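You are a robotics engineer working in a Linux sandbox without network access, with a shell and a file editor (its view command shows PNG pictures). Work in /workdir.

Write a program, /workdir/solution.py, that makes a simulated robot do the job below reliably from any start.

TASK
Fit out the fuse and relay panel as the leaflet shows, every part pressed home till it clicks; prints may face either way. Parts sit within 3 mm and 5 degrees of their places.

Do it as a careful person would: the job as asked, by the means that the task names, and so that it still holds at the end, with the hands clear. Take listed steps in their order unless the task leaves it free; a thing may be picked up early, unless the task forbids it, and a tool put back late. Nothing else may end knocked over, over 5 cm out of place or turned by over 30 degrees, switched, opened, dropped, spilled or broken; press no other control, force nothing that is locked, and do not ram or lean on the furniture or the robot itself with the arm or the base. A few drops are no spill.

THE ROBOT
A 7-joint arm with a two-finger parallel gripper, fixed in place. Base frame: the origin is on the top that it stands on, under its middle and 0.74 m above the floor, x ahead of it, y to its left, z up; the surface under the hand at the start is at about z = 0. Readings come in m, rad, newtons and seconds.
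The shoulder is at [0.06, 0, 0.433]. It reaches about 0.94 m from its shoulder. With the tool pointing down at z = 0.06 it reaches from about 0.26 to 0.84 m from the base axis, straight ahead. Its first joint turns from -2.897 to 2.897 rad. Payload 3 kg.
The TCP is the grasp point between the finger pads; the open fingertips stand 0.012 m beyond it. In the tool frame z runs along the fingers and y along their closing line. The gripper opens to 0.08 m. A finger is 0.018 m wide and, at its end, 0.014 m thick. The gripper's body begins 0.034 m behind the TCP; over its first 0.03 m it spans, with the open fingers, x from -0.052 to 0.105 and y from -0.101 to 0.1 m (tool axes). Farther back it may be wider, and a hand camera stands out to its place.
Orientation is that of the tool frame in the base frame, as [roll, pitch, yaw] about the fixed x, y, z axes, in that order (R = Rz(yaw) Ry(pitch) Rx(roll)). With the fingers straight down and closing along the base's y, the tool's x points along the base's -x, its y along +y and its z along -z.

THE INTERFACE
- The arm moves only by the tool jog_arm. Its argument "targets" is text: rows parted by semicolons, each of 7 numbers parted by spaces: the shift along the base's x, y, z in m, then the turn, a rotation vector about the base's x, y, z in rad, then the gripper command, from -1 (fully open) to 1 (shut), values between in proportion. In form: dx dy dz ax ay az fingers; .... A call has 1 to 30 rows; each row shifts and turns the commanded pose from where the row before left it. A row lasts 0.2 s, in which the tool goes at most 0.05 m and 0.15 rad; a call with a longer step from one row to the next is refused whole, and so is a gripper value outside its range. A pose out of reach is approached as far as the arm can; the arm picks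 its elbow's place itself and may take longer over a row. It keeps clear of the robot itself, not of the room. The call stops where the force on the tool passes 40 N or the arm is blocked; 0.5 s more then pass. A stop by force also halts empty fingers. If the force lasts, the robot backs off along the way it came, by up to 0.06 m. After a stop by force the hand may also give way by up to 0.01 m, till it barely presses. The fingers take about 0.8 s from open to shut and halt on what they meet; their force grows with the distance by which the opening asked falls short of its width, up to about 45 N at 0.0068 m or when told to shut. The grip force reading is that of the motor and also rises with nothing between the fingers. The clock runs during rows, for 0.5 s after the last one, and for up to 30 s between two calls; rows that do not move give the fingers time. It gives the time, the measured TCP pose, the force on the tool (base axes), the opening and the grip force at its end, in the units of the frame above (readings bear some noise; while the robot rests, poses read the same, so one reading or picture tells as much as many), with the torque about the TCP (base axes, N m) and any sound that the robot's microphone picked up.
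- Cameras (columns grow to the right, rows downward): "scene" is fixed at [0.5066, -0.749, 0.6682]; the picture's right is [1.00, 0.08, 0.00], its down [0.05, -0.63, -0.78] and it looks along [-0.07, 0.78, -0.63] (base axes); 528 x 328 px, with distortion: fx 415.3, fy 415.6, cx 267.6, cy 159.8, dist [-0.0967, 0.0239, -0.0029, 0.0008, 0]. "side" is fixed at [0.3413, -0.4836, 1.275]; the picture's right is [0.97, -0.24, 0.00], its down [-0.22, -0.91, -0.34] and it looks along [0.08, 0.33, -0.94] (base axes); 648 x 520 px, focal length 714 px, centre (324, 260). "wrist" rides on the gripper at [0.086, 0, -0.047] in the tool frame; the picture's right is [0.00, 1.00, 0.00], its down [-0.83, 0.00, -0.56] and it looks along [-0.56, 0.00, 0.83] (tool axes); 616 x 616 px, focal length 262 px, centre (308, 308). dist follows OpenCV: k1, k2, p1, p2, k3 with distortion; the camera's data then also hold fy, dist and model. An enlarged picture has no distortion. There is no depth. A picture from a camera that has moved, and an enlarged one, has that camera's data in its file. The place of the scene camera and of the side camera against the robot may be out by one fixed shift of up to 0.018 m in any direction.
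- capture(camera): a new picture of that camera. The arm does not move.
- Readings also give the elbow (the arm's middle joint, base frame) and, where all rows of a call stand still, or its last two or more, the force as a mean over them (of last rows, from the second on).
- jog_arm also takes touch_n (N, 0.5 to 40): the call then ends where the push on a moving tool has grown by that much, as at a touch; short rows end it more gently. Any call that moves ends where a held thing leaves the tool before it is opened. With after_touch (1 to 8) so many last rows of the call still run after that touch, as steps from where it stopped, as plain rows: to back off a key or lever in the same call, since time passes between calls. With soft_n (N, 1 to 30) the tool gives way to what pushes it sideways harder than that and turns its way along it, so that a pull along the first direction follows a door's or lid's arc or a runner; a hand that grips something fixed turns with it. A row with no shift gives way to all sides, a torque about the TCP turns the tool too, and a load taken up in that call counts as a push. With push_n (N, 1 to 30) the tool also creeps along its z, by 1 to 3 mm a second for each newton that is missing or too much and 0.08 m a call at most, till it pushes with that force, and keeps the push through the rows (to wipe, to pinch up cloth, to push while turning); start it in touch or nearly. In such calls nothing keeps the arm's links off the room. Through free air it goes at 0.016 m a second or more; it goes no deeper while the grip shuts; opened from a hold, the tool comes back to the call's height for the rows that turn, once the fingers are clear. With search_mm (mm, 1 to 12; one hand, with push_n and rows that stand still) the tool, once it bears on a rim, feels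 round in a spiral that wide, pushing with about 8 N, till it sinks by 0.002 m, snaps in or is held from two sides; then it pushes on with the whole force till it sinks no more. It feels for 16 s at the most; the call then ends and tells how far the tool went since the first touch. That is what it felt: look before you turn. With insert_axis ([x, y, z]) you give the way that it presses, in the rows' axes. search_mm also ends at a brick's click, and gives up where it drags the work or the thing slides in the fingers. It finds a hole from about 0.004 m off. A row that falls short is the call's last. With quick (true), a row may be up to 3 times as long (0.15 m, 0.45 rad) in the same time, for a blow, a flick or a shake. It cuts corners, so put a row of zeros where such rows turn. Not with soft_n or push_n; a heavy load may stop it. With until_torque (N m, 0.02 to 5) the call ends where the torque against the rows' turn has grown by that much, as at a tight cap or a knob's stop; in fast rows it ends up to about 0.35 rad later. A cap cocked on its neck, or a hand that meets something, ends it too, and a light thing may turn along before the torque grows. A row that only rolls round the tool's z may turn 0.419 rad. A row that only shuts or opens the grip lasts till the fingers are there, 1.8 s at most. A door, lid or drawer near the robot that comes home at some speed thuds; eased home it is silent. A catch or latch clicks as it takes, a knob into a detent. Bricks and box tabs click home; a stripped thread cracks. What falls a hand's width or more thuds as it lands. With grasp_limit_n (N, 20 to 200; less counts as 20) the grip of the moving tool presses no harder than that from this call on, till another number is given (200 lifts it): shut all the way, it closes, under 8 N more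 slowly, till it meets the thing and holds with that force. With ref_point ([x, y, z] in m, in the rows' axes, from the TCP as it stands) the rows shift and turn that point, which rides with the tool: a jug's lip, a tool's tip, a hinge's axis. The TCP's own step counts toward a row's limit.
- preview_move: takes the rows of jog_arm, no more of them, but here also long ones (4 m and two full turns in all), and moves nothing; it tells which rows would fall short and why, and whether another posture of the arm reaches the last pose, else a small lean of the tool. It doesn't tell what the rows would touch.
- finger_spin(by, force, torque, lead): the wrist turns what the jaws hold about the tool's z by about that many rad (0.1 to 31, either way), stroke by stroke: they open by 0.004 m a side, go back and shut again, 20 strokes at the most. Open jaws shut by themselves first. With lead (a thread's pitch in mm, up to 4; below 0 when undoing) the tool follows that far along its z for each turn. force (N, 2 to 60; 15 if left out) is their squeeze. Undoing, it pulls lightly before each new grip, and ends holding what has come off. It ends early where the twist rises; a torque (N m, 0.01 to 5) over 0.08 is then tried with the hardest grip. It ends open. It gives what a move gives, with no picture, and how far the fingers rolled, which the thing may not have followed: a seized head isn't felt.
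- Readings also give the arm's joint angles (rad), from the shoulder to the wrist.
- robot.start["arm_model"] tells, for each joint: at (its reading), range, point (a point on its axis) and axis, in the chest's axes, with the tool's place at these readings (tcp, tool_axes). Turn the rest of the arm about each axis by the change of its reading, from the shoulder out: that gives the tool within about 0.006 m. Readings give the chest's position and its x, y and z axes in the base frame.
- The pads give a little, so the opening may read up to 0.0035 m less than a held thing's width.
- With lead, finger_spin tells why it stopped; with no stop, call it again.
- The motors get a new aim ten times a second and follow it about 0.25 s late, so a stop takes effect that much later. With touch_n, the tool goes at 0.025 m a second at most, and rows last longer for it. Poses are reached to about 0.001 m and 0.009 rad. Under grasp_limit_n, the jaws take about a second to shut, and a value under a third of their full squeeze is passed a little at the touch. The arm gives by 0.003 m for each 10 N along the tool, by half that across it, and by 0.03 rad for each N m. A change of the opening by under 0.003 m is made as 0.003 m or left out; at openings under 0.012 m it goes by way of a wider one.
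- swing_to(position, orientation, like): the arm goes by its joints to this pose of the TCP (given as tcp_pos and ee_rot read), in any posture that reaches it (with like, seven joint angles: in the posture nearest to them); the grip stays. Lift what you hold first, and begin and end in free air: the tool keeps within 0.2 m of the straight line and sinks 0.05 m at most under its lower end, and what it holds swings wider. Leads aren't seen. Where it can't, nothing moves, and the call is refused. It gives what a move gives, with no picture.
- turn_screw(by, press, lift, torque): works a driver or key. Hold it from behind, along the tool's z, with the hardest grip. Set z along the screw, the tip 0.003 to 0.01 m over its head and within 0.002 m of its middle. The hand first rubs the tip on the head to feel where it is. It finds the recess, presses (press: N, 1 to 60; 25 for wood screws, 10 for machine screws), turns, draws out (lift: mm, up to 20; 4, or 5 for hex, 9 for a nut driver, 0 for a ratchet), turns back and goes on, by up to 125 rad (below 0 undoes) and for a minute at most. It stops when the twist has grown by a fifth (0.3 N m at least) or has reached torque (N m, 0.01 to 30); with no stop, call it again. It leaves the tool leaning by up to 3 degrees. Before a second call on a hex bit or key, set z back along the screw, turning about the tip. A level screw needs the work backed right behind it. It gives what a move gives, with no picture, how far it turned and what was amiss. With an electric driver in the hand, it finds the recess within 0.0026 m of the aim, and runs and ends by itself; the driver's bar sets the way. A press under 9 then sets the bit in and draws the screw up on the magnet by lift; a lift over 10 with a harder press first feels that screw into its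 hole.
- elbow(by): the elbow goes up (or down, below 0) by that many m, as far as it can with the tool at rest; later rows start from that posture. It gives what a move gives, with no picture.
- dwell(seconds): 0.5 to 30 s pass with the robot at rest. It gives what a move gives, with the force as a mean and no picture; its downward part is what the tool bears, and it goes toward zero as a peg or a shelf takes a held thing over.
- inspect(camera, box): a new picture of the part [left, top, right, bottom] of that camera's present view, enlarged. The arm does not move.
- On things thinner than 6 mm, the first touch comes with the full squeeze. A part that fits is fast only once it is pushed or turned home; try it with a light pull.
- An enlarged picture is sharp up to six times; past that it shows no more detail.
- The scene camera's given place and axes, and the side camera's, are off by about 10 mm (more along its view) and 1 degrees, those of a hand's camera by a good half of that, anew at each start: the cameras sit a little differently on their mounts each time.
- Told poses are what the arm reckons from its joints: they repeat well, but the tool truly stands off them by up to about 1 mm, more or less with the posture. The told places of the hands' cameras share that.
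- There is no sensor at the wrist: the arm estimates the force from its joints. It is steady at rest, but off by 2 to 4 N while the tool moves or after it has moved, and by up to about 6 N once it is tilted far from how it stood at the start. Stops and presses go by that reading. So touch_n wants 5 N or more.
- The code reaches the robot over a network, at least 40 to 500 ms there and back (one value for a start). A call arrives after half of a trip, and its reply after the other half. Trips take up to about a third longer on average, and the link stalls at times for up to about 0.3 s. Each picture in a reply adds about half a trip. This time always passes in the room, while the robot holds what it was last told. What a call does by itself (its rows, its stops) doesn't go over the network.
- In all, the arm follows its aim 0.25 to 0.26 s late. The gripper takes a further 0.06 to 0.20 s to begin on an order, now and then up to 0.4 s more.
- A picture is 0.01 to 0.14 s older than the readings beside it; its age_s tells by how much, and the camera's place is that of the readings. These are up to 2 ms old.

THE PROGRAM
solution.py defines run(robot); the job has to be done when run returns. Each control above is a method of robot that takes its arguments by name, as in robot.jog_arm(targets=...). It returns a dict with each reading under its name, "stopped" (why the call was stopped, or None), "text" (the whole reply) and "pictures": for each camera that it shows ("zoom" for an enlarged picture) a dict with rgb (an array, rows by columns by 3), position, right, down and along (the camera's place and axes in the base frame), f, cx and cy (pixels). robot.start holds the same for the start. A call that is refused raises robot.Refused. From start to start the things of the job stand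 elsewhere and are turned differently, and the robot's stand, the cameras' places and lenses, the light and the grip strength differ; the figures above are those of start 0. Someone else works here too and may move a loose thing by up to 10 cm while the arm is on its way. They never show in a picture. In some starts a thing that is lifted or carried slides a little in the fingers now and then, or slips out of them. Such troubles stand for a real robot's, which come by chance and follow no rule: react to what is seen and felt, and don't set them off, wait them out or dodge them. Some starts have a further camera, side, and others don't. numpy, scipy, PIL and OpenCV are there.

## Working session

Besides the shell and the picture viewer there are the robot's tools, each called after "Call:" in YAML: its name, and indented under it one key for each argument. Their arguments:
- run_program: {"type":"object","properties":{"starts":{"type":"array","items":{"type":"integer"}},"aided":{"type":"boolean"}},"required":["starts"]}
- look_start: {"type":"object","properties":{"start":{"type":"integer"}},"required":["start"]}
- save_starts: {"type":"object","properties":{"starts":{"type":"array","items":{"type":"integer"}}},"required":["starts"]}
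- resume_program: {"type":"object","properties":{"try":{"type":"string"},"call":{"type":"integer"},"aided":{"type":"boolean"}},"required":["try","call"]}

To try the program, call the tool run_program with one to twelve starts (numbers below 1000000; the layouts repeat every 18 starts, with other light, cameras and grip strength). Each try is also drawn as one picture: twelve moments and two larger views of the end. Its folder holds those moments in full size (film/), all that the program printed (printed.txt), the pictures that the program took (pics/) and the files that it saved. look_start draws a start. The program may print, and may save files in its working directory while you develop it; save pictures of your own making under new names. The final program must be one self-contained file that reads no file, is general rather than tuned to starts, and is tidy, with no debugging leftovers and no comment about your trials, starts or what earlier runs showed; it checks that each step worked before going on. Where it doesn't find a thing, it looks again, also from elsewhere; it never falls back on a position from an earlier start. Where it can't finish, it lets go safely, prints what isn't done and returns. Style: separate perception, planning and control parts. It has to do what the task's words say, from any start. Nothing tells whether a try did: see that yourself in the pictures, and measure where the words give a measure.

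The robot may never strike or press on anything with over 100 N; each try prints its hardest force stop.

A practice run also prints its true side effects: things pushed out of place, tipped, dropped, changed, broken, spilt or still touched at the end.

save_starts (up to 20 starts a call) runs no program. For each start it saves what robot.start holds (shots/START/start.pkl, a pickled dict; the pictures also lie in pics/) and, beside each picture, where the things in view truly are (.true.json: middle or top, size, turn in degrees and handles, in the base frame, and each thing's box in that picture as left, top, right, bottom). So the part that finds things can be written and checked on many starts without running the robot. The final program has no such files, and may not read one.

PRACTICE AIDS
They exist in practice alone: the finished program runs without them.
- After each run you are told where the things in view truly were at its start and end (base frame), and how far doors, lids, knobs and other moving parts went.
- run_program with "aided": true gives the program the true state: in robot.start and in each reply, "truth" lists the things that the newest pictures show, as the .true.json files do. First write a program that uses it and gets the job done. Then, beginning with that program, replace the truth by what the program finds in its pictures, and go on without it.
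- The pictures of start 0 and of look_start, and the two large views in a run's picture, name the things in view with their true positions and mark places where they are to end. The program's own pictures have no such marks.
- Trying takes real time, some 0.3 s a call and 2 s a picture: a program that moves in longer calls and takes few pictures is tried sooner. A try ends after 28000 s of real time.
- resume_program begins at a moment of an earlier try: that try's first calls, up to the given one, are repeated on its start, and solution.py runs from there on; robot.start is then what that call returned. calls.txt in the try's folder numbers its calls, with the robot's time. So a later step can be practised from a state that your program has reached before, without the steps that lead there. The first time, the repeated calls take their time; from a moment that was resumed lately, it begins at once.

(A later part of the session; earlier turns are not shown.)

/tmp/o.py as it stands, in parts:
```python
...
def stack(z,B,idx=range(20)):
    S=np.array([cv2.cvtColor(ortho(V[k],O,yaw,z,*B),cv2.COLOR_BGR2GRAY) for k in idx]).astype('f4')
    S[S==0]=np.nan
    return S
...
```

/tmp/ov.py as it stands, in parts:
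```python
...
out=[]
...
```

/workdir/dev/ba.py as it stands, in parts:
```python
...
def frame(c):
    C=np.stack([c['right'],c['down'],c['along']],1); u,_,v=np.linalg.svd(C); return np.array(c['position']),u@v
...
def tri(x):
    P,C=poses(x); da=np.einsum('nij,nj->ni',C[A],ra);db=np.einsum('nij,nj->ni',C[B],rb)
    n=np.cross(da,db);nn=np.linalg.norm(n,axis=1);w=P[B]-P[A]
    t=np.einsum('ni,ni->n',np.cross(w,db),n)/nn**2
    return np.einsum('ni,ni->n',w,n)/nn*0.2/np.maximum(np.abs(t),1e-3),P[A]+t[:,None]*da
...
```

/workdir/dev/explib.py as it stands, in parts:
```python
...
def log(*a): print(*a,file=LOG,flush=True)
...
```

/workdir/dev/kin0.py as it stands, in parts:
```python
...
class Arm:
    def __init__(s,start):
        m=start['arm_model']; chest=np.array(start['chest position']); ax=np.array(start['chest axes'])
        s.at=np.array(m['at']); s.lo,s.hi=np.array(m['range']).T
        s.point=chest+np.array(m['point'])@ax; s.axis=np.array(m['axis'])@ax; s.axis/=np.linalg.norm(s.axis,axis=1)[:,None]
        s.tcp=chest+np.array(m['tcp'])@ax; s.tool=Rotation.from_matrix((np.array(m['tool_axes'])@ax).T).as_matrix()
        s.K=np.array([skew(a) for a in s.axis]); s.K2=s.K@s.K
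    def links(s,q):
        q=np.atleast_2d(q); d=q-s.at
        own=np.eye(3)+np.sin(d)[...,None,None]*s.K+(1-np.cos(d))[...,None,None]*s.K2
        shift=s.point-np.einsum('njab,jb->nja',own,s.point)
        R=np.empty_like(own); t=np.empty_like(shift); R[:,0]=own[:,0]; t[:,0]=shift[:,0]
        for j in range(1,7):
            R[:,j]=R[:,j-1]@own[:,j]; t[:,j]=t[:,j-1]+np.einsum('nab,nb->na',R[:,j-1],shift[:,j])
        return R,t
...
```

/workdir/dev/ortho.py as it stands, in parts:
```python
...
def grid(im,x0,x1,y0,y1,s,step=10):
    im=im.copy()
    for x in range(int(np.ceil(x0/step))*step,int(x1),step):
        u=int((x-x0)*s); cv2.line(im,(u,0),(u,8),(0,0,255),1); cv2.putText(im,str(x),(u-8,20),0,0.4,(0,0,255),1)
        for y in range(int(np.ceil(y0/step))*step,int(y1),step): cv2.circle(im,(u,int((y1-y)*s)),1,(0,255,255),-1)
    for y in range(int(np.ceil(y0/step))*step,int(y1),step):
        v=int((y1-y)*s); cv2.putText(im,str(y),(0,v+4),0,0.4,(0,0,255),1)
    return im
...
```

View /tmp/m.png

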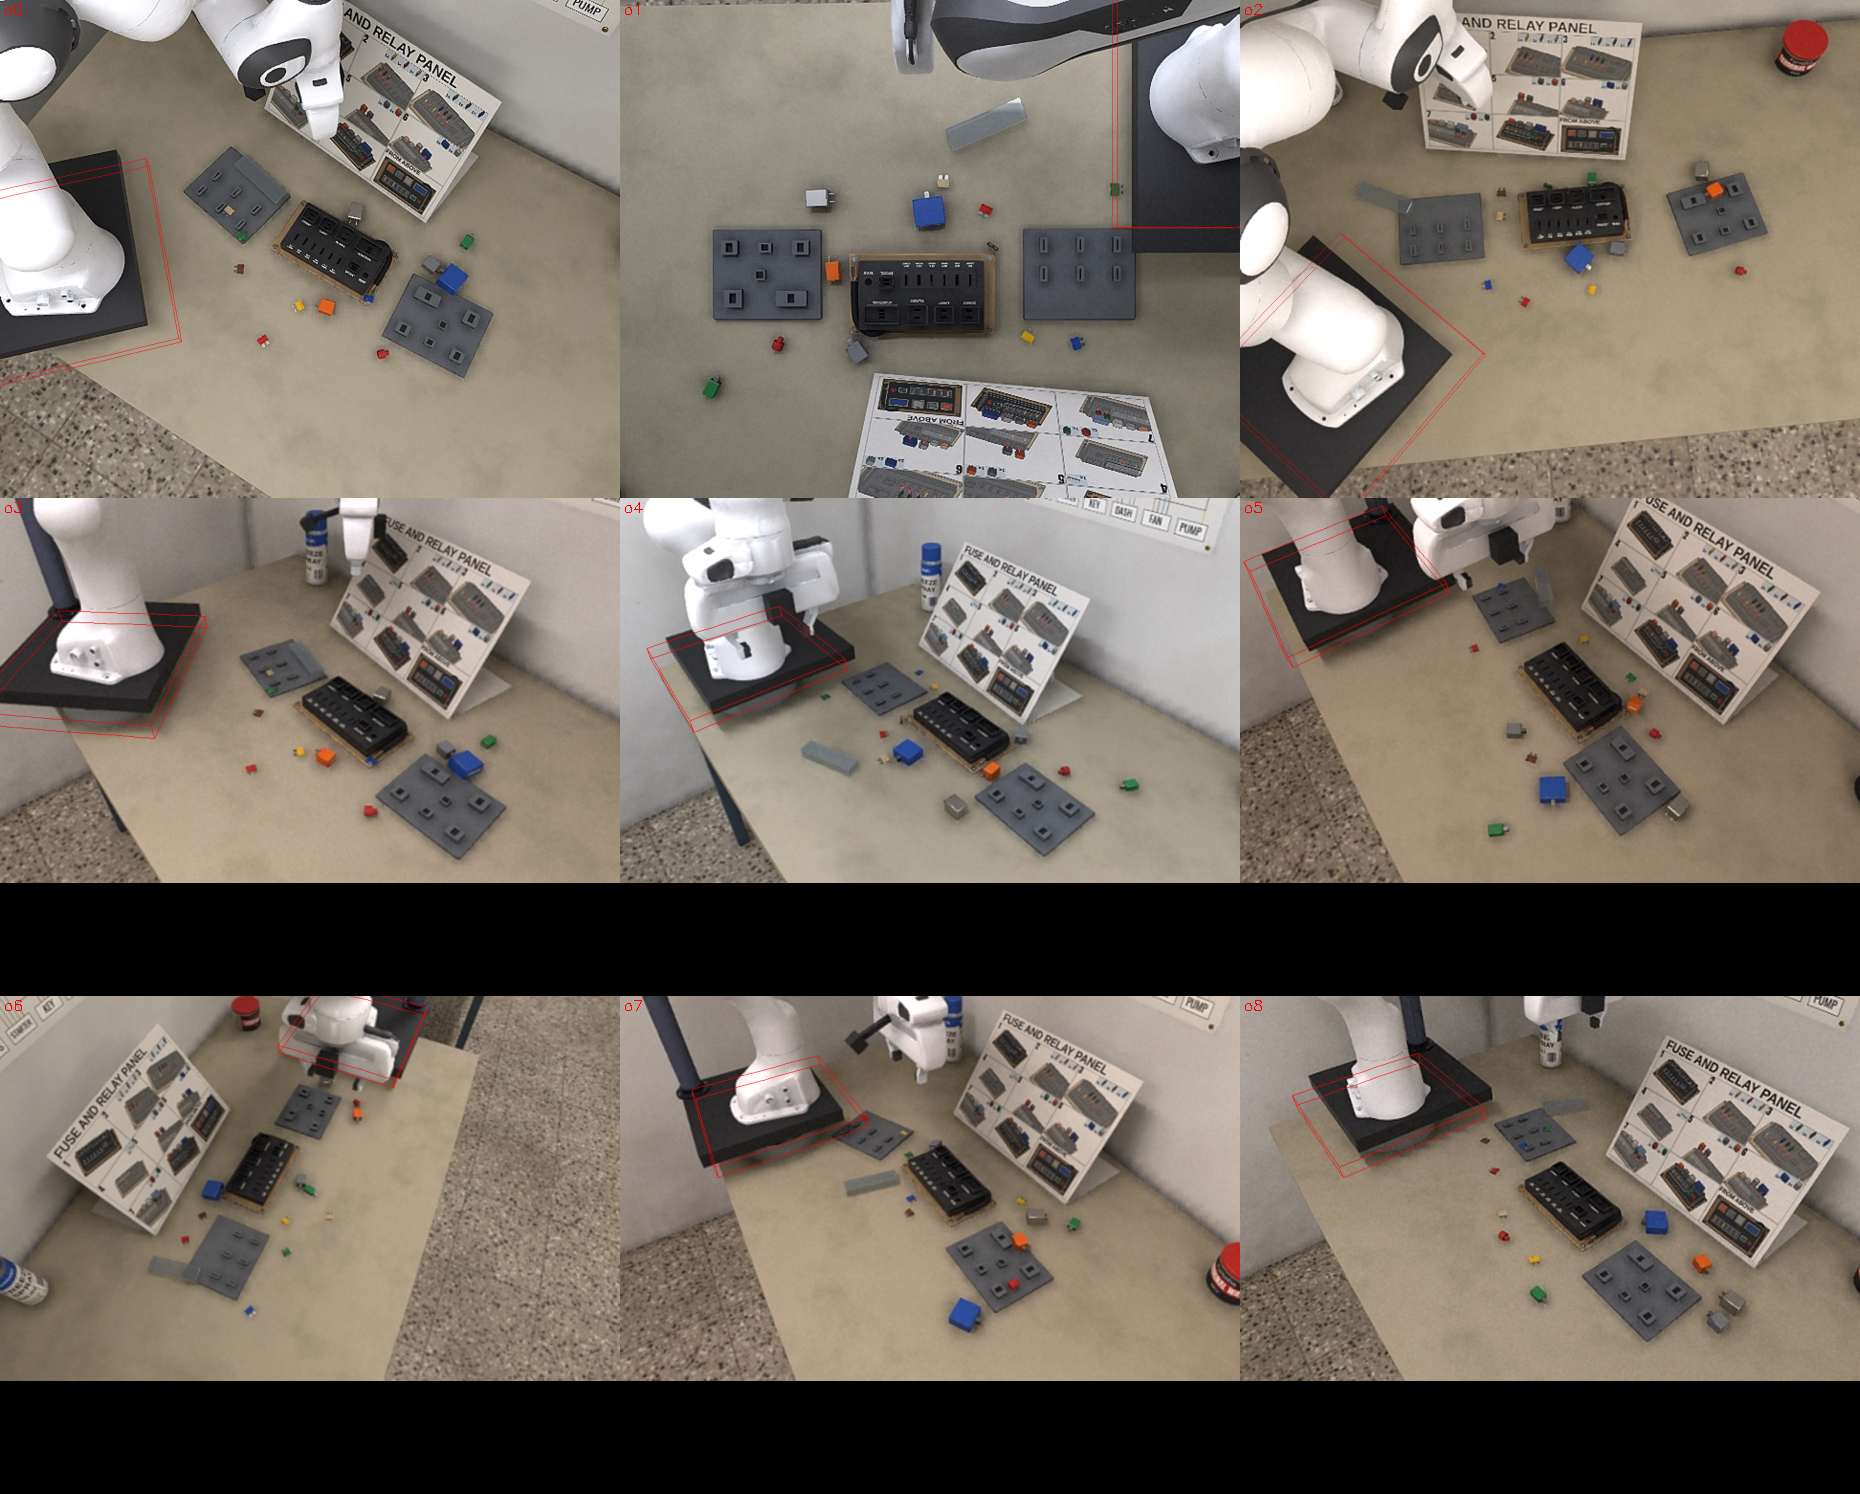

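```bash
cd /workdir; cat > dev/src/10_geometry.py <<'E'
# ======================================================================================
# Geometry
# ======================================================================================

X, Y, Z = np.eye(3)
CORNERS = np.array(list(itertools.product((-1, 1), repeat=3)), float)


def unit(v):
    v = np.asarray(v, float)
    return v / np.linalg.norm(v, axis=-1, keepdims=True)


def pose(place=(0, 0, 0), axes=np.eye(3)):
    """A 4 x 4 pose, or a stack of them."""
    place, axes = np.asarray(place, float), np.asarray(axes, float)
    result = np.zeros(np.broadcast_shapes(place.shape[:-1], axes.shape[:-2]) + (4, 4))
    result[..., :3, :3], result[..., :3, 3], result[..., 3, 3] = axes, place, 1
    return result


def turn(vector):
    """The pose that turns by a rotation vector, or a stack of them."""
    vector = np.asarray(vector, float)
    axes = Rotation.from_rotvec(vector.reshape(-1, 3)).as_matrix()
    return pose(axes=axes.reshape(vector.shape[:-1] + (3, 3)))


def flat_pose(x, y, yaw, z=0.0):
    return pose((x, y, z)) @ turn(Z * yaw)


def nudged(frame, step):
    """The frame after a shift step[:3] and a turn step[3:], both in its own axes."""
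    step = np.asarray(step, float)
    return frame @ pose(step[..., :3]) @ turn(step[..., 3:])


def apply(frame, points):
    return points @ np.swapaxes(frame[..., :3, :3], -1, -2) + frame[..., None, :3, 3]


def difference(goal, frame):
    """The shift and the rotation vector, in base axes, that take frame to goal."""
    spin = goal[..., :3, :3] @ np.swapaxes(frame[..., :3, :3], -1, -2)
    return goal[..., :3, 3] - frame[..., :3, 3], Rotation.from_matrix(spin).as_rotvec()


def heading(vector):
    return np.arctan2(vector[..., 1], vector[..., 0])


def wrapped(angle):
    return (angle + np.pi) % (2 * np.pi) - np.pi


class Boxes:
    """A set of oriented boxes."""

    def __init__(self, frames=(), halves=()):
        self.frames = np.array(frames, float).reshape(-1, 4, 4)
        self.halves = np.array(halves, float).reshape(-1, 3)

    @classmethod
    def spanning(cls, *spans):
        """Boxes along the axes, each given as x0, x1, y0, y1, z0, z1 in millimetres."""
        spans = np.array(spans, float).reshape(-1, 3, 2) * MM
        return cls(pose(spans.mean(2)), np.abs(spans[..., 1] - spans[..., 0]) / 2)

    def __add__(self, other):
        return Boxes(np.concatenate([self.frames, other.frames]),
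                     np.concatenate([self.halves, other.halves]))

    def __getitem__(self, which):
        return Boxes(self.frames[which], self.halves[which])

    def __len__(self):
        return len(self.halves)

    def at(self, frame):
        return Boxes(frame @ self.frames, self.halves)

    def grown(self, margin):
        return Boxes(self.frames, self.halves + margin)

    def corners(self):
        return apply(self.frames, CORNERS * self.halves[:, None])

    def distances(self, points):
        """From each of the points (..., 3) to each box."""
        local = np.einsum('...i,mij->...mj', points, self.frames[:, :3, :3], optimize=True)
        local -= np.einsum('mi,mij->mj', self.frames[:, :3, 3], self.frames[:, :3, :3])
        return np.linalg.norm(np.maximum(np.abs(local) - self.halves, 0), axis=-1)

    def clearance(self, body, frames, horizon=0.03):
        """The least gap between these boxes and the boxes of body, at each of its frames."""
        moved = frames[:, None] @ body.frames
        result = np.full(len(frames), horizon)
        radius = np.linalg.norm(body.halves, axis=1)
        n, k, m = np.nonzero(self.distances(moved[..., :3, 3]) - radius[:, None] < horizon)
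        np.minimum.at(result, n, box_gaps(moved[n, k], body.halves[k], self.frames[m], self.halves[m]))
        return result


def box_gaps(frame_a, half_a, frame_b, half_b):
    """The widest gap along a separating axis for pairs of boxes; below zero where they overlap."""
    back = np.swapaxes(frame_a[:, :3, :3], 1, 2)
    spin = back @ frame_b[:, :3, :3]
    shift = np.einsum('nij,nj->ni', back, frame_b[:, :3, 3] - frame_a[:, :3, 3])
    size = np.abs(spin)
    faces_a = np.abs(shift) - half_a - np.einsum('nij,nj->ni', size, half_b)
    faces_b = np.abs(np.einsum('ni,nij->nj', shift, spin)) - half_b - np.einsum('ni,nij->nj', half_a, size)
    one, two = [1, 2, 0], [2, 0, 1]
    edges = (np.abs(shift[:, two, None] * spin[:, one] - shift[:, one, None] * spin[:, two])
             - half_a[:, one, None] * size[:, two] - half_a[:, two, None] * size[:, one]
             - half_b[:, None, one] * size[:, :, two] - half_b[:, None, two] * size[:, :, one])
    sine = np.sqrt(np.maximum(1 - spin ** 2, 1e-12))
    edges = np.where(sine > 0.02, edges / sine, -1).reshape(-1, 9)
    return np.concatenate([faces_a, faces_b, edges], axis=1).max(axis=1)
E
cat > dev/src/00_head.py <<'E'
"""Fits out the fuse and relay panel."""
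import itertools

import cv2
import numpy as np
from numpy.linalg import inv, norm
from scipy import ndimage
from scipy.optimize import least_squares
from scipy.spatial.transform import Rotation

MM = 0.001
DEG = np.pi / 180
E
cat > dev/src/50_arm.py <<'E'
# ======================================================================================
# Planning: the arm
# ======================================================================================

PALM = (Boxes.spanning((-21, 21, -102, 102, -60, -34), (-33, 33, -104, 104, -108, -42),
                       (-52, -20, -40, 40, -100, -45))
        + Boxes.spanning((-15, 15, -18, 18, -14, 14)).at(pose((0.091, 0, -0.0635)) @ turn(-Y * 34 * DEG))
        + Boxes.spanning((20, 85, -10, 10, -105, -62)))
STAND = Boxes.spanning((-200, 158, -160, 235, 62, 104), (-130, 110, -90, 150, 0, 62),
                       (-90, 140, -100, 100, 100, 240), (-20, 135, -75, 75, 240, 400))


def fingers(opening, shut_to=None):
    """The fingers at an opening, or all that they sweep as they close to shut_to."""
    outer, inner = opening / 2 / MM, (opening if shut_to is None else shut_to) / 2 / MM
    steps = ((9, 15, 3, 12), (9, 18, -8, 3), (10, 22, -20, -8), (11, 27, -34, -20))
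    return Boxes.spanning(*[(-half, half, side * inner, side * (outer + thick), z0, z1)
                            for side in (-1, 1) for half, thick, z0, z1 in steps])


class Arm:
    """Kinematics of the arm, from the model that the robot gives of itself."""

    def __init__(self, start):
        model = start['arm_model']
        chest = pose(start['chest position'], np.transpose(start['chest axes']))
        self.rest = np.array(model['at'])
        self.low, self.high = np.array(model['range']).T
        self.points = apply(chest, np.array(model['point']))
        self.axes = unit(np.array(model['axis']) @ chest[:3, :3].T)
        self.tool = chest @ pose(model['tcp'], Rotation.from_matrix(np.transpose(model['tool_axes'])).as_matrix())
        self.cross = np.cross(np.eye(3), self.axes[:, None])
        self.shoulder = self.points[1]
        elbow, wrist, flange = self.points[[3, 5, 6]]
        bend, fore, side, along = self.axes[3:]
        head = flange - along * ((flange - wrist) @ along)
        balls = [(2, elbow - bend * 0.05, 0.066), (3, elbow + bend * 0.05, 0.066),
                 (4, wrist - fore * 0.30, 0.06), (4, wrist - fore * 0.23, 0.06),
                 (4, wrist - fore * 0.17 + side * 0.045, 0.05), (4, wrist - fore * 0.12 + side * 0.08, 0.04),
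                 (4, wrist - fore * 0.06 + side * 0.085, 0.045), (4, wrist + side * 0.07, 0.062),
                 (5, wrist, 0.06), (5, head - along * 0.035, 0.06), (5, head + along * 0.02, 0.058),
                 (6, head + along * 0.075, 0.058)]
        self.ball_links, self.ball_centres, self.ball_radii = map(np.array, zip(*balls))

    def links(self, joints):
        """How each link has moved since the rest posture, for a stack of postures."""
        angle = (joints - self.rest)[..., None, None]
        spin = np.eye(3) + np.sin(angle) * self.cross + (1 - np.cos(angle)) * (self.cross @ self.cross)
        moves = pose(self.points - np.einsum('njab,jb->nja', spin, self.points), spin)
        for j in range(1, 7):
            moves[:, j] = moves[:, j - 1] @ moves[:, j]
        return moves

    def tools(self, joints):
        return self.links(np.atleast_2d(joints))[:, 6] @ self.tool

    def jacobians(self, joints):
        """The tool's poses, and how they change with the joints (turns weighted by a lever)."""
        moves = self.links(joints)
        tools = moves[:, 6] @ self.tool
        axes = np.einsum('njab,jb->nja', moves[..., :3, :3], self.axes)
        points = np.einsum('njab,jb->nja', moves[..., :3, :3], self.points) + moves[..., :3, 3]
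        rows = np.concatenate([np.cross(axes, tools[:, None, :3, 3] - points), 0.25 * axes], axis=2)
        return tools, np.swapaxes(rows, 1, 2)

    def solve(self, goals, seeds, steps=12, swivel=None):
        """Postures near the seeds that put the tool at the goals, and which of them do."""
        joints = np.array(seeds, float)
        for step in range(steps + 1):
            tools, jacobian = self.jacobians(joints)
            shift, spin = difference(goals, tools)
            error = np.concatenate([shift, 0.25 * spin], axis=1)
            if step == steps:
                break
            damping = 2e-5 + 0.1 * np.sum(error ** 2, axis=1)[:, None, None]
            wish = np.zeros_like(joints)
            if swivel is not None and step < steps - 6:
                wish[:, 2] = 0.3 * (swivel - joints[:, 2])
                wish += np.maximum(self.low + 0.35 - joints, 0) - np.maximum(joints - self.high + 0.35, 0)
                error -= np.einsum('nij,nj->ni', jacobian, wish)
            square = jacobian @ np.swapaxes(jacobian, 1, 2) + damping * np.eye(6)
            change = wish + np.einsum('nij,ni->nj', jacobian, np.linalg.solve(square, error[..., None])[..., 0])
            change *= 0.5 / np.maximum(np.abs(change).max(axis=1, keepdims=True), 0.5)
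            joints = np.clip(joints + change, self.low + 0.04, self.high - 0.04)
        return joints, norm(error, axis=1) < 0.0005

    def postures(self, goals):
        """Several elbow-up postures for each goal: the goal's index and the joints."""
        starts = ((0, 0, 0.5), (0.5, -1.3, 0.8), (-0.5, 1.3, 0.8), (0.3, 2.2, 0.7), (-0.3, -2.2, 0.7))
        index = np.repeat(np.arange(len(goals)), len(starts))
        wrists = goals[index, :3, 3] - 0.2 * goals[index, :3, 2] - self.shoulder
        reach = np.clip(norm(wrists[:, :2], axis=1), 0.3, 0.75)
        seeds = np.zeros((len(index), 7))
        seeds[:, [2, 4, 5]] = np.tile(starts, (len(goals), 1))
        seeds[:, 1], seeds[:, 3] = 2.4 * reach - 0.7, 3.7 - 3.2 * reach
        seeds[:, 0] = heading(wrists) - seeds[:, 2] * np.cos(seeds[:, 1])
        left = np.swapaxes(self.tools(seeds)[:, :3, :3], 1, 2) @ goals[index, :3, :3]
        middle = (self.low[6] + self.high[6]) / 2
        roll = np.arctan2(left[:, 1, 0] - left[:, 0, 1], left[:, 0, 0] + left[:, 1, 1])
        seeds[:, 6] = middle + wrapped(roll - middle)
        joints, reached = self.solve(goals[index], seeds, steps=26, swivel=seeds[:, 2].copy())
        return index[reached], joints[reached]

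    def strain(self, joints):
        """How ill a posture is suited to fine moves."""
        slack = np.minimum(joints - self.low, self.high - joints)
        weakest = np.linalg.svd(self.jacobians(joints)[1], compute_uv=False)[:, -1]
        return (np.sum(np.maximum(0.35 - slack, 0) ** 2, axis=1) * 30 + 0.4 * joints[:, 2] ** 2
                + 0.08 * joints[:, 4] ** 2 + np.maximum(0.07 - weakest, 0) * 30)

    def clearance(self, joints, obstacles):
        """The least gap between the obstacles and the links."""
        moves = self.links(joints)[:, self.ball_links]
        centres = np.einsum('nkab,kb->nka', moves[..., :3, :3], self.ball_centres) + moves[..., :3, 3]
        return (obstacles.distances(centres).min(axis=2) - self.ball_radii).min(axis=1)

    def route(self, start, goal, hand, obstacles):
        """Postures, a short way apart, that lead clear of the obstacles to the goal; or None."""
        def gaps(joints):
            return np.minimum(self.clearance(joints, obstacles), obstacles.clearance(hand, self.tools(joints)))

        def leg(a, b, spacing):
            return np.linspace(a, b, int(np.abs(b - a).max() / spacing) + 2)[1:]

        def clear(a, b):
            joints = leg(a, b, 0.04)
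            tools = self.tools(joints)[:, :3, 3]
            wanted = [gap - 0.003 + 0.15 * norm(tools - end, axis=1) for gap, end in zip(end_gaps, ends)]
            return np.all(gaps(joints) >= np.minimum(np.minimum(*wanted), 0.025))

        end_gaps, ends = gaps(np.array([start, goal])), self.tools([start, goal])[:, :3, 3]
        if clear(start, goal):
            return list(leg(start, goal, 1.0))
        chance = np.random.default_rng(0)
        for spread in (0.15, 0.3, 0.6, 1.0):
            share = chance.uniform(0.1, 0.9, (150, 1))
            vias = start + share * (goal - start) + chance.normal(0, spread, (150, 7))
            vias = np.clip(vias, self.low + 0.1, self.high - 0.1)
            vias = vias[gaps(vias) >= 0.025]
            for via in vias[np.argsort(norm(vias - start, axis=1) + norm(vias - goal, axis=1))][:30]:
                if clear(start, via) and clear(via, goal):
                    return list(leg(start, via, 1.0)) + list(leg(via, goal, 1.0))
        return None
E
cat > dev/build.py <<'E'
import sys,glob,os
def text(tail=None,skip=()):
    parts=[open(f).read().rstrip('\n') for f in sorted(glob.glob('/workdir/dev/src/*.py')) if not any(s in f for s in skip)]
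    if tail: parts.append(open(tail).read().rstrip('\n'))
    return '\n\n\n'.join(parts)+'\n'
if __name__=='__main__':
    open('/workdir/dev/sol.py','w').write(text())
    if len(sys.argv)>1: open('/workdir/solution.py','w').write(text(None if sys.argv[1]=='final' else sys.argv[1]))
E
python3 dev/build.py; cat > /tmp/t.py <<'E'
import sys; sys.path.insert(0,'/workdir/dev')
from sol import *
import pickle,time
s=pickle.load(open('/workdir/shots/0/start.pkl','rb')); a=Arm(s)
print(a.tools(s['joint angles']).round(3))
rng=np.random.default_rng(0)
# completeness: random elbow-up postures with the tool low and pointing down-ish
q=rng.uniform(a.low+0.15,a.high-0.15,(400000,7)); q=q[(abs(q[:,2])<0.8)&(abs(q[:,0])<1.8)]
T=a.tools(q); k=(T[:,2,3]<0.3)&(T[:,2,3]>0)&(T[:,2,2]<-0.55)&(np.hypot(T[:,0,3]-.06,T[:,1,3])>0.2)&(T[:,0,3]>0)
T=T[k][:1000]; q=q[k][:1000]; t=time.time(); i,j=a.postures(T); print(len(T),len(set(i)),len(i),time.time()-t)
miss=[n for n in range(len(T)) if n not in set(i)]; print(q[miss].round(2)[:10])
print(np.percentile(a.strain(j),[10,50,90]))
E
python3 /tmp/t.py
```

```text
[[[-1.     0.002  0.002  0.511]
  [ 0.002  1.     0.001  0.138]
  [-0.002  0.001 -1.     0.264]
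  [ 0.     0.     0.     1.   ]]]
1000 999 4111 0.553347110748291
[[-1.76  1.56 -0.26  2.89  2.66  0.41 -2.18]]
[0.06047288 0.75448689 2.21696579]
```

```bash
cd /workdir; cat > /tmp/t.py <<'E'
import sys; sys.path.insert(0,'/workdir/dev')
from sol import *
import pickle,time
np.set_printoptions(suppress=True,linewidth=200)
for i in range(18):
    s=pickle.load(open(f'/workdir/shots/{i}/start.pkl','rb')); a=Arm(s); c=s['pictures']['wrist']
    C=pose(c['position'],np.transpose([c['right'],c['down'],c['along']]))
    T=pose(s['tcp_pos'],Rotation.from_euler('xyz',s['ee_rot']).as_matrix())
    M=inv(T)@C; M2=inv(a.tool)@C
    print(i,(M[:3,3]*1000).round(2),M[:3,2].round(4),M[:3,0].round(4),'|',(M2[:3,3]*1000).round(2),M2[:3,2].round(4),c['f'],c['cx'],c['cy'],[k for k in c if k not in('rgb','position','right','down','along','f','cx','cy')])
print({k:v for k,v in c.items() if k!='rgb'})
r=pickle.load(open('runs/005_start0/f20_0.pkl','rb')); print({k:(v if k!='rgb' else v.shape) for k,v in r['zooms'][0].items()})
E
python3 /tmp/t.py
```

```text
0 [ 86.2    0.29 -46.9 ] [-0.5627 -0.0002  0.8267] [0.0001 1.     0.0002] | [ 86.09   0.5  -46.83] [-0.5625  0.0001  0.8269] 262.0 308.0 308.0 ['age_s']
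1 [ 85.2   -0.31 -47.4 ] [-0.5625 -0.0004  0.8267] [0.0006 1.     0.0008] | [ 85.3   -0.39 -47.3 ] [-0.5625  0.0001  0.8267] 262.0 308.0 308.0 ['age_s']
2 [ 84.7   -0.07 -44.9 ] [-0.5641  0.0001  0.8257] [0.0007 1.     0.0003] | [ 84.66  -0.05 -44.87] [-0.5634  0.0011  0.8261] 262.0 308.0 308.0 ['age_s']
3 [ 85.5    0.51 -47.8 ] [-0.5629 -0.0006  0.8265] [-0.0003  1.      0.0007] | [ 85.53   0.31 -47.62] [-0.5627  0.0003  0.8266] 262.0 308.0 308.0 ['age_s']
4 [ 86.1    0.54 -47.6 ] [-0.5636  0.0007  0.8261] [-0.0009  1.     -0.0015] | [ 85.96   0.54 -47.77] [-0.5629  0.0004  0.8266] 262.0 308.0 308.0 ['age_s']
5 [ 85.7   -0.68 -47.4 ] [-0.5627 -0.0003  0.8266] [-0.0003  1.      0.0002] | [ 85.71  -0.77 -47.24] [-0.5633 -0.0008  0.8262] 262.0 308.0 308.0 ['age_s']
6 [ 85.1    0.55 -47.6 ] [-0.5629  0.0003  0.8265] [-0.0009  1.     -0.0009] | [ 85.12   0.41 -47.57] [-0.5632  0.0005  0.8263] 262.0 308.0 308.0 ['age_s']
7 [ 85.9   -0.53 -47.5 ] [-0.5634  0.0014  0.8262] [ 0.0014  1.     -0.0009] | [ 85.6   -0.61 -47.57] [-0.5627  0.001   0.8267] 262.0 308.0 308.0 ['age_s']
8 [ 86.4    0.23 -47.4 ] [-0.5615 -0.0013  0.8274] [-0.0003  1.      0.0013] | [ 86.52   0.33 -47.24] [-0.5611 -0.0015  0.8277] 262.0 308.0 308.0 ['age_s']
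9 [ 85.01   0.78 -47.27] [-0.5628 -0.0008  0.8265] [-0.0004  1.      0.0007] | [ 85.18   0.66 -47.31] [-0.5624  0.      0.8268] 262.0 308.0 308.0 ['age_s']
10 [ 86.3   -0.17 -47.63] [-0.5626 -0.0009  0.8267] [-0.0017  1.     -0.0001] | [ 86.23  -0.43 -47.7 ] [-0.5618 -0.0012  0.8272] 262.0 308.0 308.0 ['age_s']
11 [ 85.5    0.08 -48.1 ] [-0.5617  0.0001  0.8273] [0.0017 1.     0.0011] | [ 85.4   -0.06 -47.54] [-0.5623  0.0008  0.8269] 262.0 308.0 308.0 ['age_s']
12 [ 85.51  -0.44 -47.57] [-0.5616  0.0001  0.8274] [-0.0012  1.     -0.0009] | [ 85.49  -0.56 -47.58] [-0.5625 -0.      0.8269] 262.0 308.0 308.0 ['age_s']
13 [ 86.1    0.53 -47.7 ] [-0.5624  0.0027  0.8269] [ 0.0013  1.     -0.0023] | [ 85.94   0.62 -47.72] [-0.5622  0.0015  0.827 ] 262.0 308.0 308.0 ['age_s']
14 [ 86.3    0.12 -47.8 ] [-0.5621 -0.0002  0.8271] [0.0012 1.     0.001 ] | [ 86.27  -0.15 -47.57] [-0.5624 -0.0005  0.8269] 262.0 308.0 308.0 ['age_s']
15 [ 86.4    0.45 -47.5 ] [-0.5618 -0.0028  0.8273] [-0.0007  1.      0.0028] | [ 86.35   0.26 -47.27] [-0.5621 -0.0017  0.8271] 262.0 308.0 308.0 ['age_s']
16 [ 84.3   -0.59 -44.7 ] [-0.5642 -0.0016  0.8256] [-0.0022  1.      0.0004] | [ 84.16  -0.46 -44.97] [-0.5635 -0.0019  0.8261] 262.0 308.0 308.0 ['age_s']
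17 [ 86.    -0.69 -47.5 ] [-0.5616 -0.0004  0.8274] [0.0001 1.     0.0007] | [ 85.9   -0.77 -47.28] [-0.5618 -0.0002  0.8273] 262.0 308.0 308.0 ['age_s']
{'position': array([0.1652, 0.4735, 0.3393]), 'right': array([-0.0005,  1.    , -0.0013]), 'down': array([0.8274, 0.0012, 0.5616]), 'along': array([ 0.5616, -0.0007, -0.8274]), 'f': 262.0, 'cx': 308.0, 'cy': 308.0, 'age_s': 0.033}
{'position': array([ 0.4169, -0.1343,  0.1316]), 'right': array([0.8642, 0.5031, 0.0024]), 'down': array([ 0.4807, -0.8269,  0.2918]), 'along': array([ 0.1488, -0.251 , -0.9565]), 'f': 1291.3, 'cx': 312.9, 'cy': 620.9, 'age_s': 0.115, 'rgb': (616, 616, 3)}
```

```bash
cd /workdir; cat > /tmp/t.py <<'E'
import sys; sys.path.insert(0,'/workdir/dev')
from sol import *
import pickle,time,glob
np.set_printoptions(suppress=True,linewidth=200)
for d in ['005_start0','006_start0','006_start18','006_start36']:
  Ms=[]
  for f in sorted(glob.glob(f'/workdir/runs/{d}/*.pkl')):
    r=pickle.load(open(f,'rb'))
    if not isinstance(r,dict) or 'reply' not in r: continue
    c=r['wrist']; s=r['reply']
    C=pose(c['position'],np.transpose([c['right'],c['down'],c['along']]))
    T=pose(s['tcp_pos'],Rotation.from_euler('xyz',s['ee_rot']).as_matrix())
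    M=inv(T)@C; Ms.append(np.r_[M[:3,3],M[:3,2],M[2,0]]*1000)
  print(d,len(Ms),np.mean(Ms,0).round(2),np.std(Ms,0).round(2))
E
python3 /tmp/t.py; grep -n "capture\|inspect" -A1 runs/010_start0/calls.txt | head -12; cut -c1-200 runs/010_start0/log.txt | head -40
```

```text
005_start0 34 [  86.35    0.27  -47.1  -562.55    0.02  826.77   -0.31] [0.43 0.35 0.25 1.13 1.11 0.75 1.11]
006_start0 10 [  86.19   -0.    -47.09 -562.37    0.32  826.9    -0.23] [0.58 0.42 0.2  0.88 1.49 0.61 0.93]
006_start18 10 [  85.56   -0.16  -47.52 -562.25    0.83  826.97   -0.15] [0.26 0.32 0.23 0.81 1.26 0.54 1.26]
006_start36 10 [  85.43    0.17  -47.62 -562.67    1.29  826.67   -0.29] [0.52 0.46 0.1  0.81 0.81 0.54 0.58]
13:13 27.9 s inspect
14-14 30.2 s jog_arm
15:15 30.6 s inspect
16-16 32.3 s jog_arm
--
25:25 49.8 s inspect
26:26 50.6 s inspect
27-27 52.4 s jog_arm
28:28 52.9 s inspect
29-29 55.0 s jog_arm
30:30 55.4 s inspect
31-31 57.7 s jog_arm
[ 0.45176948 -0.01710283  0.05628085] [[-5.77259084e-01  7.08339838e-01  4.06234691e-01]
 [ 5.79277624e-01  7.05871571e-01 -4.07655198e-01]
 [-5.75507936e-01 -2.15130672e-17 -8.17796194e-01]]
rel 57.7 [0.4534, -0.3346, 0.2157] [-3.14, -0.907, 2.358] F [0.4, -1.2, -0.8] T [0.27, -0.07, 0.04] w 0.0182 45.4 []
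swing 63.5 [0.4519, -0.0174, 0.2063] [-3.138, 0.609, 2.358] F [0.1, -4.5, 0.7] T [0.44, -0.04, 0.03] w 0.0182 45.2 []
   q [1.539, 0.724, -1.471, 2.861, -0.86, -0.276, 1.901]
to 65.8 [0.452, -0.0173, 0.0756] [3.136, 0.614, 2.351] F [0.3, -2.4, 2.2] T [0.21, 0.22, 0.07] w 0.0182 45.0 []
   err [ 0.23 -0.2  -0.68] [ 2.7 -3.8 -0.2]
rel 67.5 [0.4522, -0.0175, 0.0591] [3.138, 0.616, 2.351] F [-1.5, -2.8, 1.8] T [0.42, -0.1, 0.15] w 0.0182 44.4 []
in -2 69.3 [0.4513, -0.0174, 0.058] [3.138, 0.616, 2.351] F [-0.2, -3.6, 1.4] T [0.5, 0.02, 0.05] w 0.0182 44.8 []
in -1 70.4 [0.4525, -0.0176, 0.057] [3.138, 0.616, 2.351] F [-0.6, -3.8, 2.1] T [0.57, 0.14, 0.11] w 0.0182 44.5 []
in 0 71.6 [0.4522, -0.0177, 0.0566] [3.136, 0.618, 2.351] F [2.5, -4.3, 4.3] T [0.48, 0.1, 0.06] w 0.0182 44.6 []
in 1 72.8 [0.4521, -0.0176, 0.0563] [3.138, 0.619, 2.351] F [1.7, -5.5, 5.2] T [0.49, 0.17, 0.06] w 0.0182 45.1 []
in 2 73.9 [0.4524, -0.0175, 0.0553] [3.138, 0.619, 2.349] F [2.5, -6.0, 6.4] T [0.48, 0.14, 0.07] w 0.0182 44.8 []
in 3 75.0 [0.4523, -0.0176, 0.055] [3.134, 0.621, 2.349] F [3.2, -4.7, 7.7] T [0.44, 0.04, 0.11] w 0.0182 45.3 []
in 4 76.2 [0.4522, -0.0176, 0.0546] [3.137, 0.621, 2.349] F [0.6, -4.6, 10.5] T [0.39, 0.07, 0.07] w 0.0182 45.4 []
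in 5 77.3 [0.4522, -0.0176, 0.0542] [3.137, 0.621, 2.349] F [0.5, -4.3, 10.7] T [0.37, 0.05, 0.04] w 0.0182 44.7 []
in 6 78.5 [0.4523, -0.0175, 0.0529] [3.137, 0.621, 2.349] F [0.6, -4.7, 11.7] T [0.42, 0.08, 0.04] w 0.0182 44.4 []
in 7 79.8 [0.4523, -0.0174, 0.0524] [3.136, 0.625, 2.347] F [0.6, -6.6, 14.3] T [0.4, 0.07, 0.04] w 0.0182 44.7 []
grip 0.0260 83.0 [0.4522, -0.0175, 0.0527] [3.136, 0.625, 2.347] F [0.0, -4.0, 2.3] T [0.51, 0.19, 0.02] w 0.0262 0.1 []
rel 85.2 [0.4519, -0.0167, 0.1092] [3.14, 0.616, 2.352] F [1.1, -3.1, 0.6] T [0.34, 0.12, -0.1] w 0.0262 0.1 []
to 89.8 [0.4587, -0.0239, 0.0971] [2.853, 0.173, 0.301] F [0.3, -3.1, 0.5] T [0.4, 0.01, -0.02] w 0.0 34.0 ['out of reach, approached as far as the arm can: row 18 (row 18: joint 7 at its end (1 is at
   err [-3.14  2.61  7.5 ] [-250.9  248.3 1100.7]
rel 91.6 [0.4588, -0.0246, 0.0791] [2.852, 0.175, 0.3] F [0.4, -2.8, 0.3] T [0.37, 0.06, -0.07] w 0.0 34.4 []
press 9 92.7 [0.4588, -0.0242, 0.0781] [2.852, 0.175, 0.3] F [1.2, -1.7, 0.5] T [0.31, 0.15, -0.04] w 0.0 34.6 []
press 8 93.9 [0.4587, -0.0244, 0.077] [2.852, 0.175, 0.3] F [0.4, -2.1, 0.5] T [0.26, 0.14, -0.05] w 0.0 34.1 []
press 7 95.1 [0.4586, -0.0242, 0.0759] [2.852, 0.175, 0.3] F [0.9, -2.0, 1.3] T [0.28, 0.12, -0.05] w 0.0 34.0 []
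press 6 96.3 [0.4589, -0.0243, 0.0751] [2.852, 0.175, 0.3] F [0.7, -1.7, 0.9] T [0.25, 0.13, -0.02] w 0.0 33.7 []
press 5 97.5 [0.4585, -0.0243, 0.0739] [2.852, 0.175, 0.3] F [0.7, -1.3, 0.8] T [0.27, 0.18, 0.03] w 0.0 34.0 []
press 4 98.6 [0.4584, -0.0244, 0.073] [2.852, 0.175, 0.3] F [0.9, -1.5, 1.5] T [0.2, 0.17, 0.0] w 0.0 33.8 []
press 3 99.7 [0.4584, -0.0239, 0.072] [2.852, 0.175, 0.3] F [0.6, -2.0, 1.1] T [0.27, 0.16, 0.02] w 0.0 34.3 []
press 2 100.9 [0.4586, -0.0241, 0.0711] [2.852, 0.175, 0.3] F [1.0, -1.0, 1.4] T [0.15, 0.18, 0.01] w 0.0 33.7 []
press 1 102.1 [0.4586, -0.024, 0.0699] [2.852, 0.175, 0.3] F [0.4, -1.4, 1.9] T [0.26, 0.03, 0.08] w 0.0 33.9 []
press 0 103.2 [0.4587, -0.0239, 0.0691] [2.852, 0.175, 0.3] F [0.2, -1.4, 1.8] T [0.23, -0.03, 0.08] w 0.0 34.1 []
press -1 104.3 [0.4586, -0.0244, 0.068] [2.852, 0.175, 0.3] F [0.8, -2.7, 0.3] T [0.32, 0.01, 0.14] w 0.0 34.0 []
press -2 105.4 [0.4587, -0.0243, 0.0675] [2.852, 0.175, 0.3] F [0.8, -2.9, 2.1] T [0.38, 0.07, 0.09] w 0.0 33.9 []
press -3 106.6 [0.4587, -0.0239, 0.0673] [2.852, 0.173, 0.3] F [0.8, -2.8, 3.1] T [0.38, 0.08, 0.09] w 0.0 33.8 []
press -4 107.7 [0.459, -0.0237, 0.067] [2.852, 0.173, 0.3] F [0.1, -2.8, 5.2] T [0.41, -0.01, 0.1] w 0.0 34.2 []
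press -5 108.8 [0.4593, -0.0232, 0.0664] [2.852, 0.171, 0.3] F [-0.1, -1.4, 7.2] T [0.39, -0.12, 0.16] w 0.0 34.6 []
press -6 110.0 [0.4594, -0.0233, 0.0662] [2.852, 0.169, 0.302] F [1.0, -0.5, 7.6] T [0.38, -0.11, 0.11] w 0.0 34.1 []
```

```bash
cd /workdir; cat > dev/src/30_view.py <<'E'
# ======================================================================================
# Perception: pictures
# ======================================================================================

class Mount:
    """Where the wrist camera sits on the tool: as told, and by how much that is out."""

    def __init__(self):
        self.samples = []
        self.error = np.eye(4)

    def note(self, tool, camera):
        self.samples.append(inv(tool) @ camera)

    def told(self):
        samples = np.array(self.samples)
        return pose(samples[:, :3, 3].mean(0), Rotation.from_matrix(samples[:, :3, :3]).mean().as_matrix())

    def true(self):
        return self.told() @ self.error


class View:
    """A picture with its camera."""

    def __init__(self, picture, mount=None):
        self.rgb = np.asarray(picture['rgb'])
        axes = np.transpose([picture['right'], picture['down'], picture['along']])
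        self.told = pose(picture['position'], Rotation.from_matrix(axes).as_matrix())
        self.focal = np.array([picture['f'], picture.get('fy', picture['f'])])
        self.centre = np.array([picture['cx'], picture['cy']]) - 0.5
        self.lens = picture.get('dist')
        self.mount = mount

    @property
    def frame(self):
        return self.told if self.mount is None else self.told @ self.mount.error

    @property
    def eye(self):
        return self.frame[:3, 3]

    def project(self, points):
        """Columns and rows of points (..., 3); far outside the picture for those behind it."""
        frame = self.frame
        local = (points - frame[:3, 3]) @ frame[:3, :3]
        flat = local[..., :2] / np.maximum(local[..., 2:], 1e-3)
        if self.lens is not None:
            k1, k2, p1, p2, k3 = self.lens
            x, y = np.moveaxis(np.clip(flat, -1, 1), -1, 0)
            r = x * x + y * y
            gain = 1 + r * (k1 + r * (k2 + r * k3))
            flat = np.stack([x * gain + 2 * p1 * x * y + p2 * (r + 2 * x * x),
                             y * gain + 2 * p2 * x * y + p1 * (r + 2 * y * y)], axis=-1)
        return np.where(local[..., 2:] > 1e-3, flat * self.focal + self.centre, -1e4)

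    def on_level(self, pixels, z):
        """Where the rays through the pixels meet the level z."""
        flat = (np.asarray(pixels, float) - self.centre) / self.focal
        rays = np.concatenate([flat, np.ones_like(flat[..., :1])], axis=-1) @ self.frame[:3, :3].T
        return self.eye + rays * (z - self.eye[2]) / np.minimum(rays[..., 2:], -1e-3)

    def sample(self, image, points, outside=np.nan):
        """The values of an image of this view at the places where the points show."""
        return read(image, self.project(points), outside)


def read(image, pixels, outside=np.nan):
    """The values of an image at columns and rows (..., 2)."""
    flat = pixels.reshape(-1, 2).astype(np.float32)
    sheet = np.pad(flat, ((0, -len(flat) % 512), (0, 0))).reshape(-1, 512, 2)
    values = cv2.remap(np.asarray(image, np.float32), sheet, None, cv2.INTER_LINEAR,
                       borderMode=cv2.BORDER_CONSTANT, borderValue=(outside,) * 4)
    return values.reshape((-1,) + image.shape[2:])[:len(flat)].reshape(pixels.shape[:-1] + image.shape[2:])


class Grid:
    """A raster of points in the x-y plane of a frame."""

    def __init__(self, frame, half_x, half_y, step):
        self.frame, self.step = frame, step
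        self.middle = np.round(np.array([half_x, half_y]) / step).astype(int)
        rows, columns = np.indices(2 * self.middle[::-1] + 1)
        self.points = self.place(np.stack([columns, rows], axis=-1))

    def place(self, cells):
        local = (np.asarray(cells) - self.middle) * self.step
        return local @ self.frame[:3, :2].T + self.frame[:3, 3]

    def cell(self, points):
        return (points - self.frame[:3, 3]) @ self.frame[:3, :2] / self.step + self.middle


def blur(image, sigma):
    return cv2.GaussianBlur(np.asarray(image, np.float32), (0, 0), sigma)


def best_match(grid, evidence, pattern, reach, yaws):
    """The level pose at which a pattern fits layers of evidence on a grid best, and the score.

    pattern(x, y) gives a weight for each layer at places in the thing's own frame.
    """
    local = Grid(np.eye(4), reach, reach, grid.step).points
    best = (-np.inf, None)
    for yaw in yaws:
        x, y, _ = np.moveaxis(local @ turn(Z * yaw)[:3, :3], -1, 0)
        score = sum(cv2.filter2D(np.asarray(layer, np.float32), -1, np.asarray(weights, np.float32),
                                 borderType=cv2.BORDER_CONSTANT)
                    for layer, weights in zip(evidence, pattern(x, y)))
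        _, top, _, cell = cv2.minMaxLoc(score)
        if top > best[0]:
            best = (top, pose(grid.place(cell), grid.frame[:3, :3]) @ turn(Z * yaw))
    return best[1], best[0]


def region(mask):
    """Weights that take the mean over a mask."""
    return mask / max(mask.sum(), 1)
E
python3 dev/build.py; cat > /tmp/t.py <<'E'
import sys; sys.path.insert(0,'/workdir/dev')
from sol import *
import pickle,time,glob
np.set_printoptions(suppress=True,linewidth=200,precision=2)
def logc(rgb): return np.log(rgb.astype(np.float32)+4)
rows=[]
for i in range(18):
    s=pickle.load(open(f'/workdir/shots/{i}/start.pkl','rb'))
    g=Grid(pose((0.45,0,0.02)),0.55,0.85,0.004); row=[]
    for cam in('scene','wrist'):
        v=View(s['pictures'][cam]); o=v.sample(v.rgb,g.points,0); row.append(o[::-1])
    rows.append(np.hstack(row))
im=np.vstack([np.hstack(rows[k:k+4]) for k in range(0,12,4)]).astype(np.uint8)
cv2.imwrite('/tmp/m.png',im[...,::-1]); print(im.shape)
E
python3 /tmp/t.py
```

```text
(1275, 2216, 3)
```

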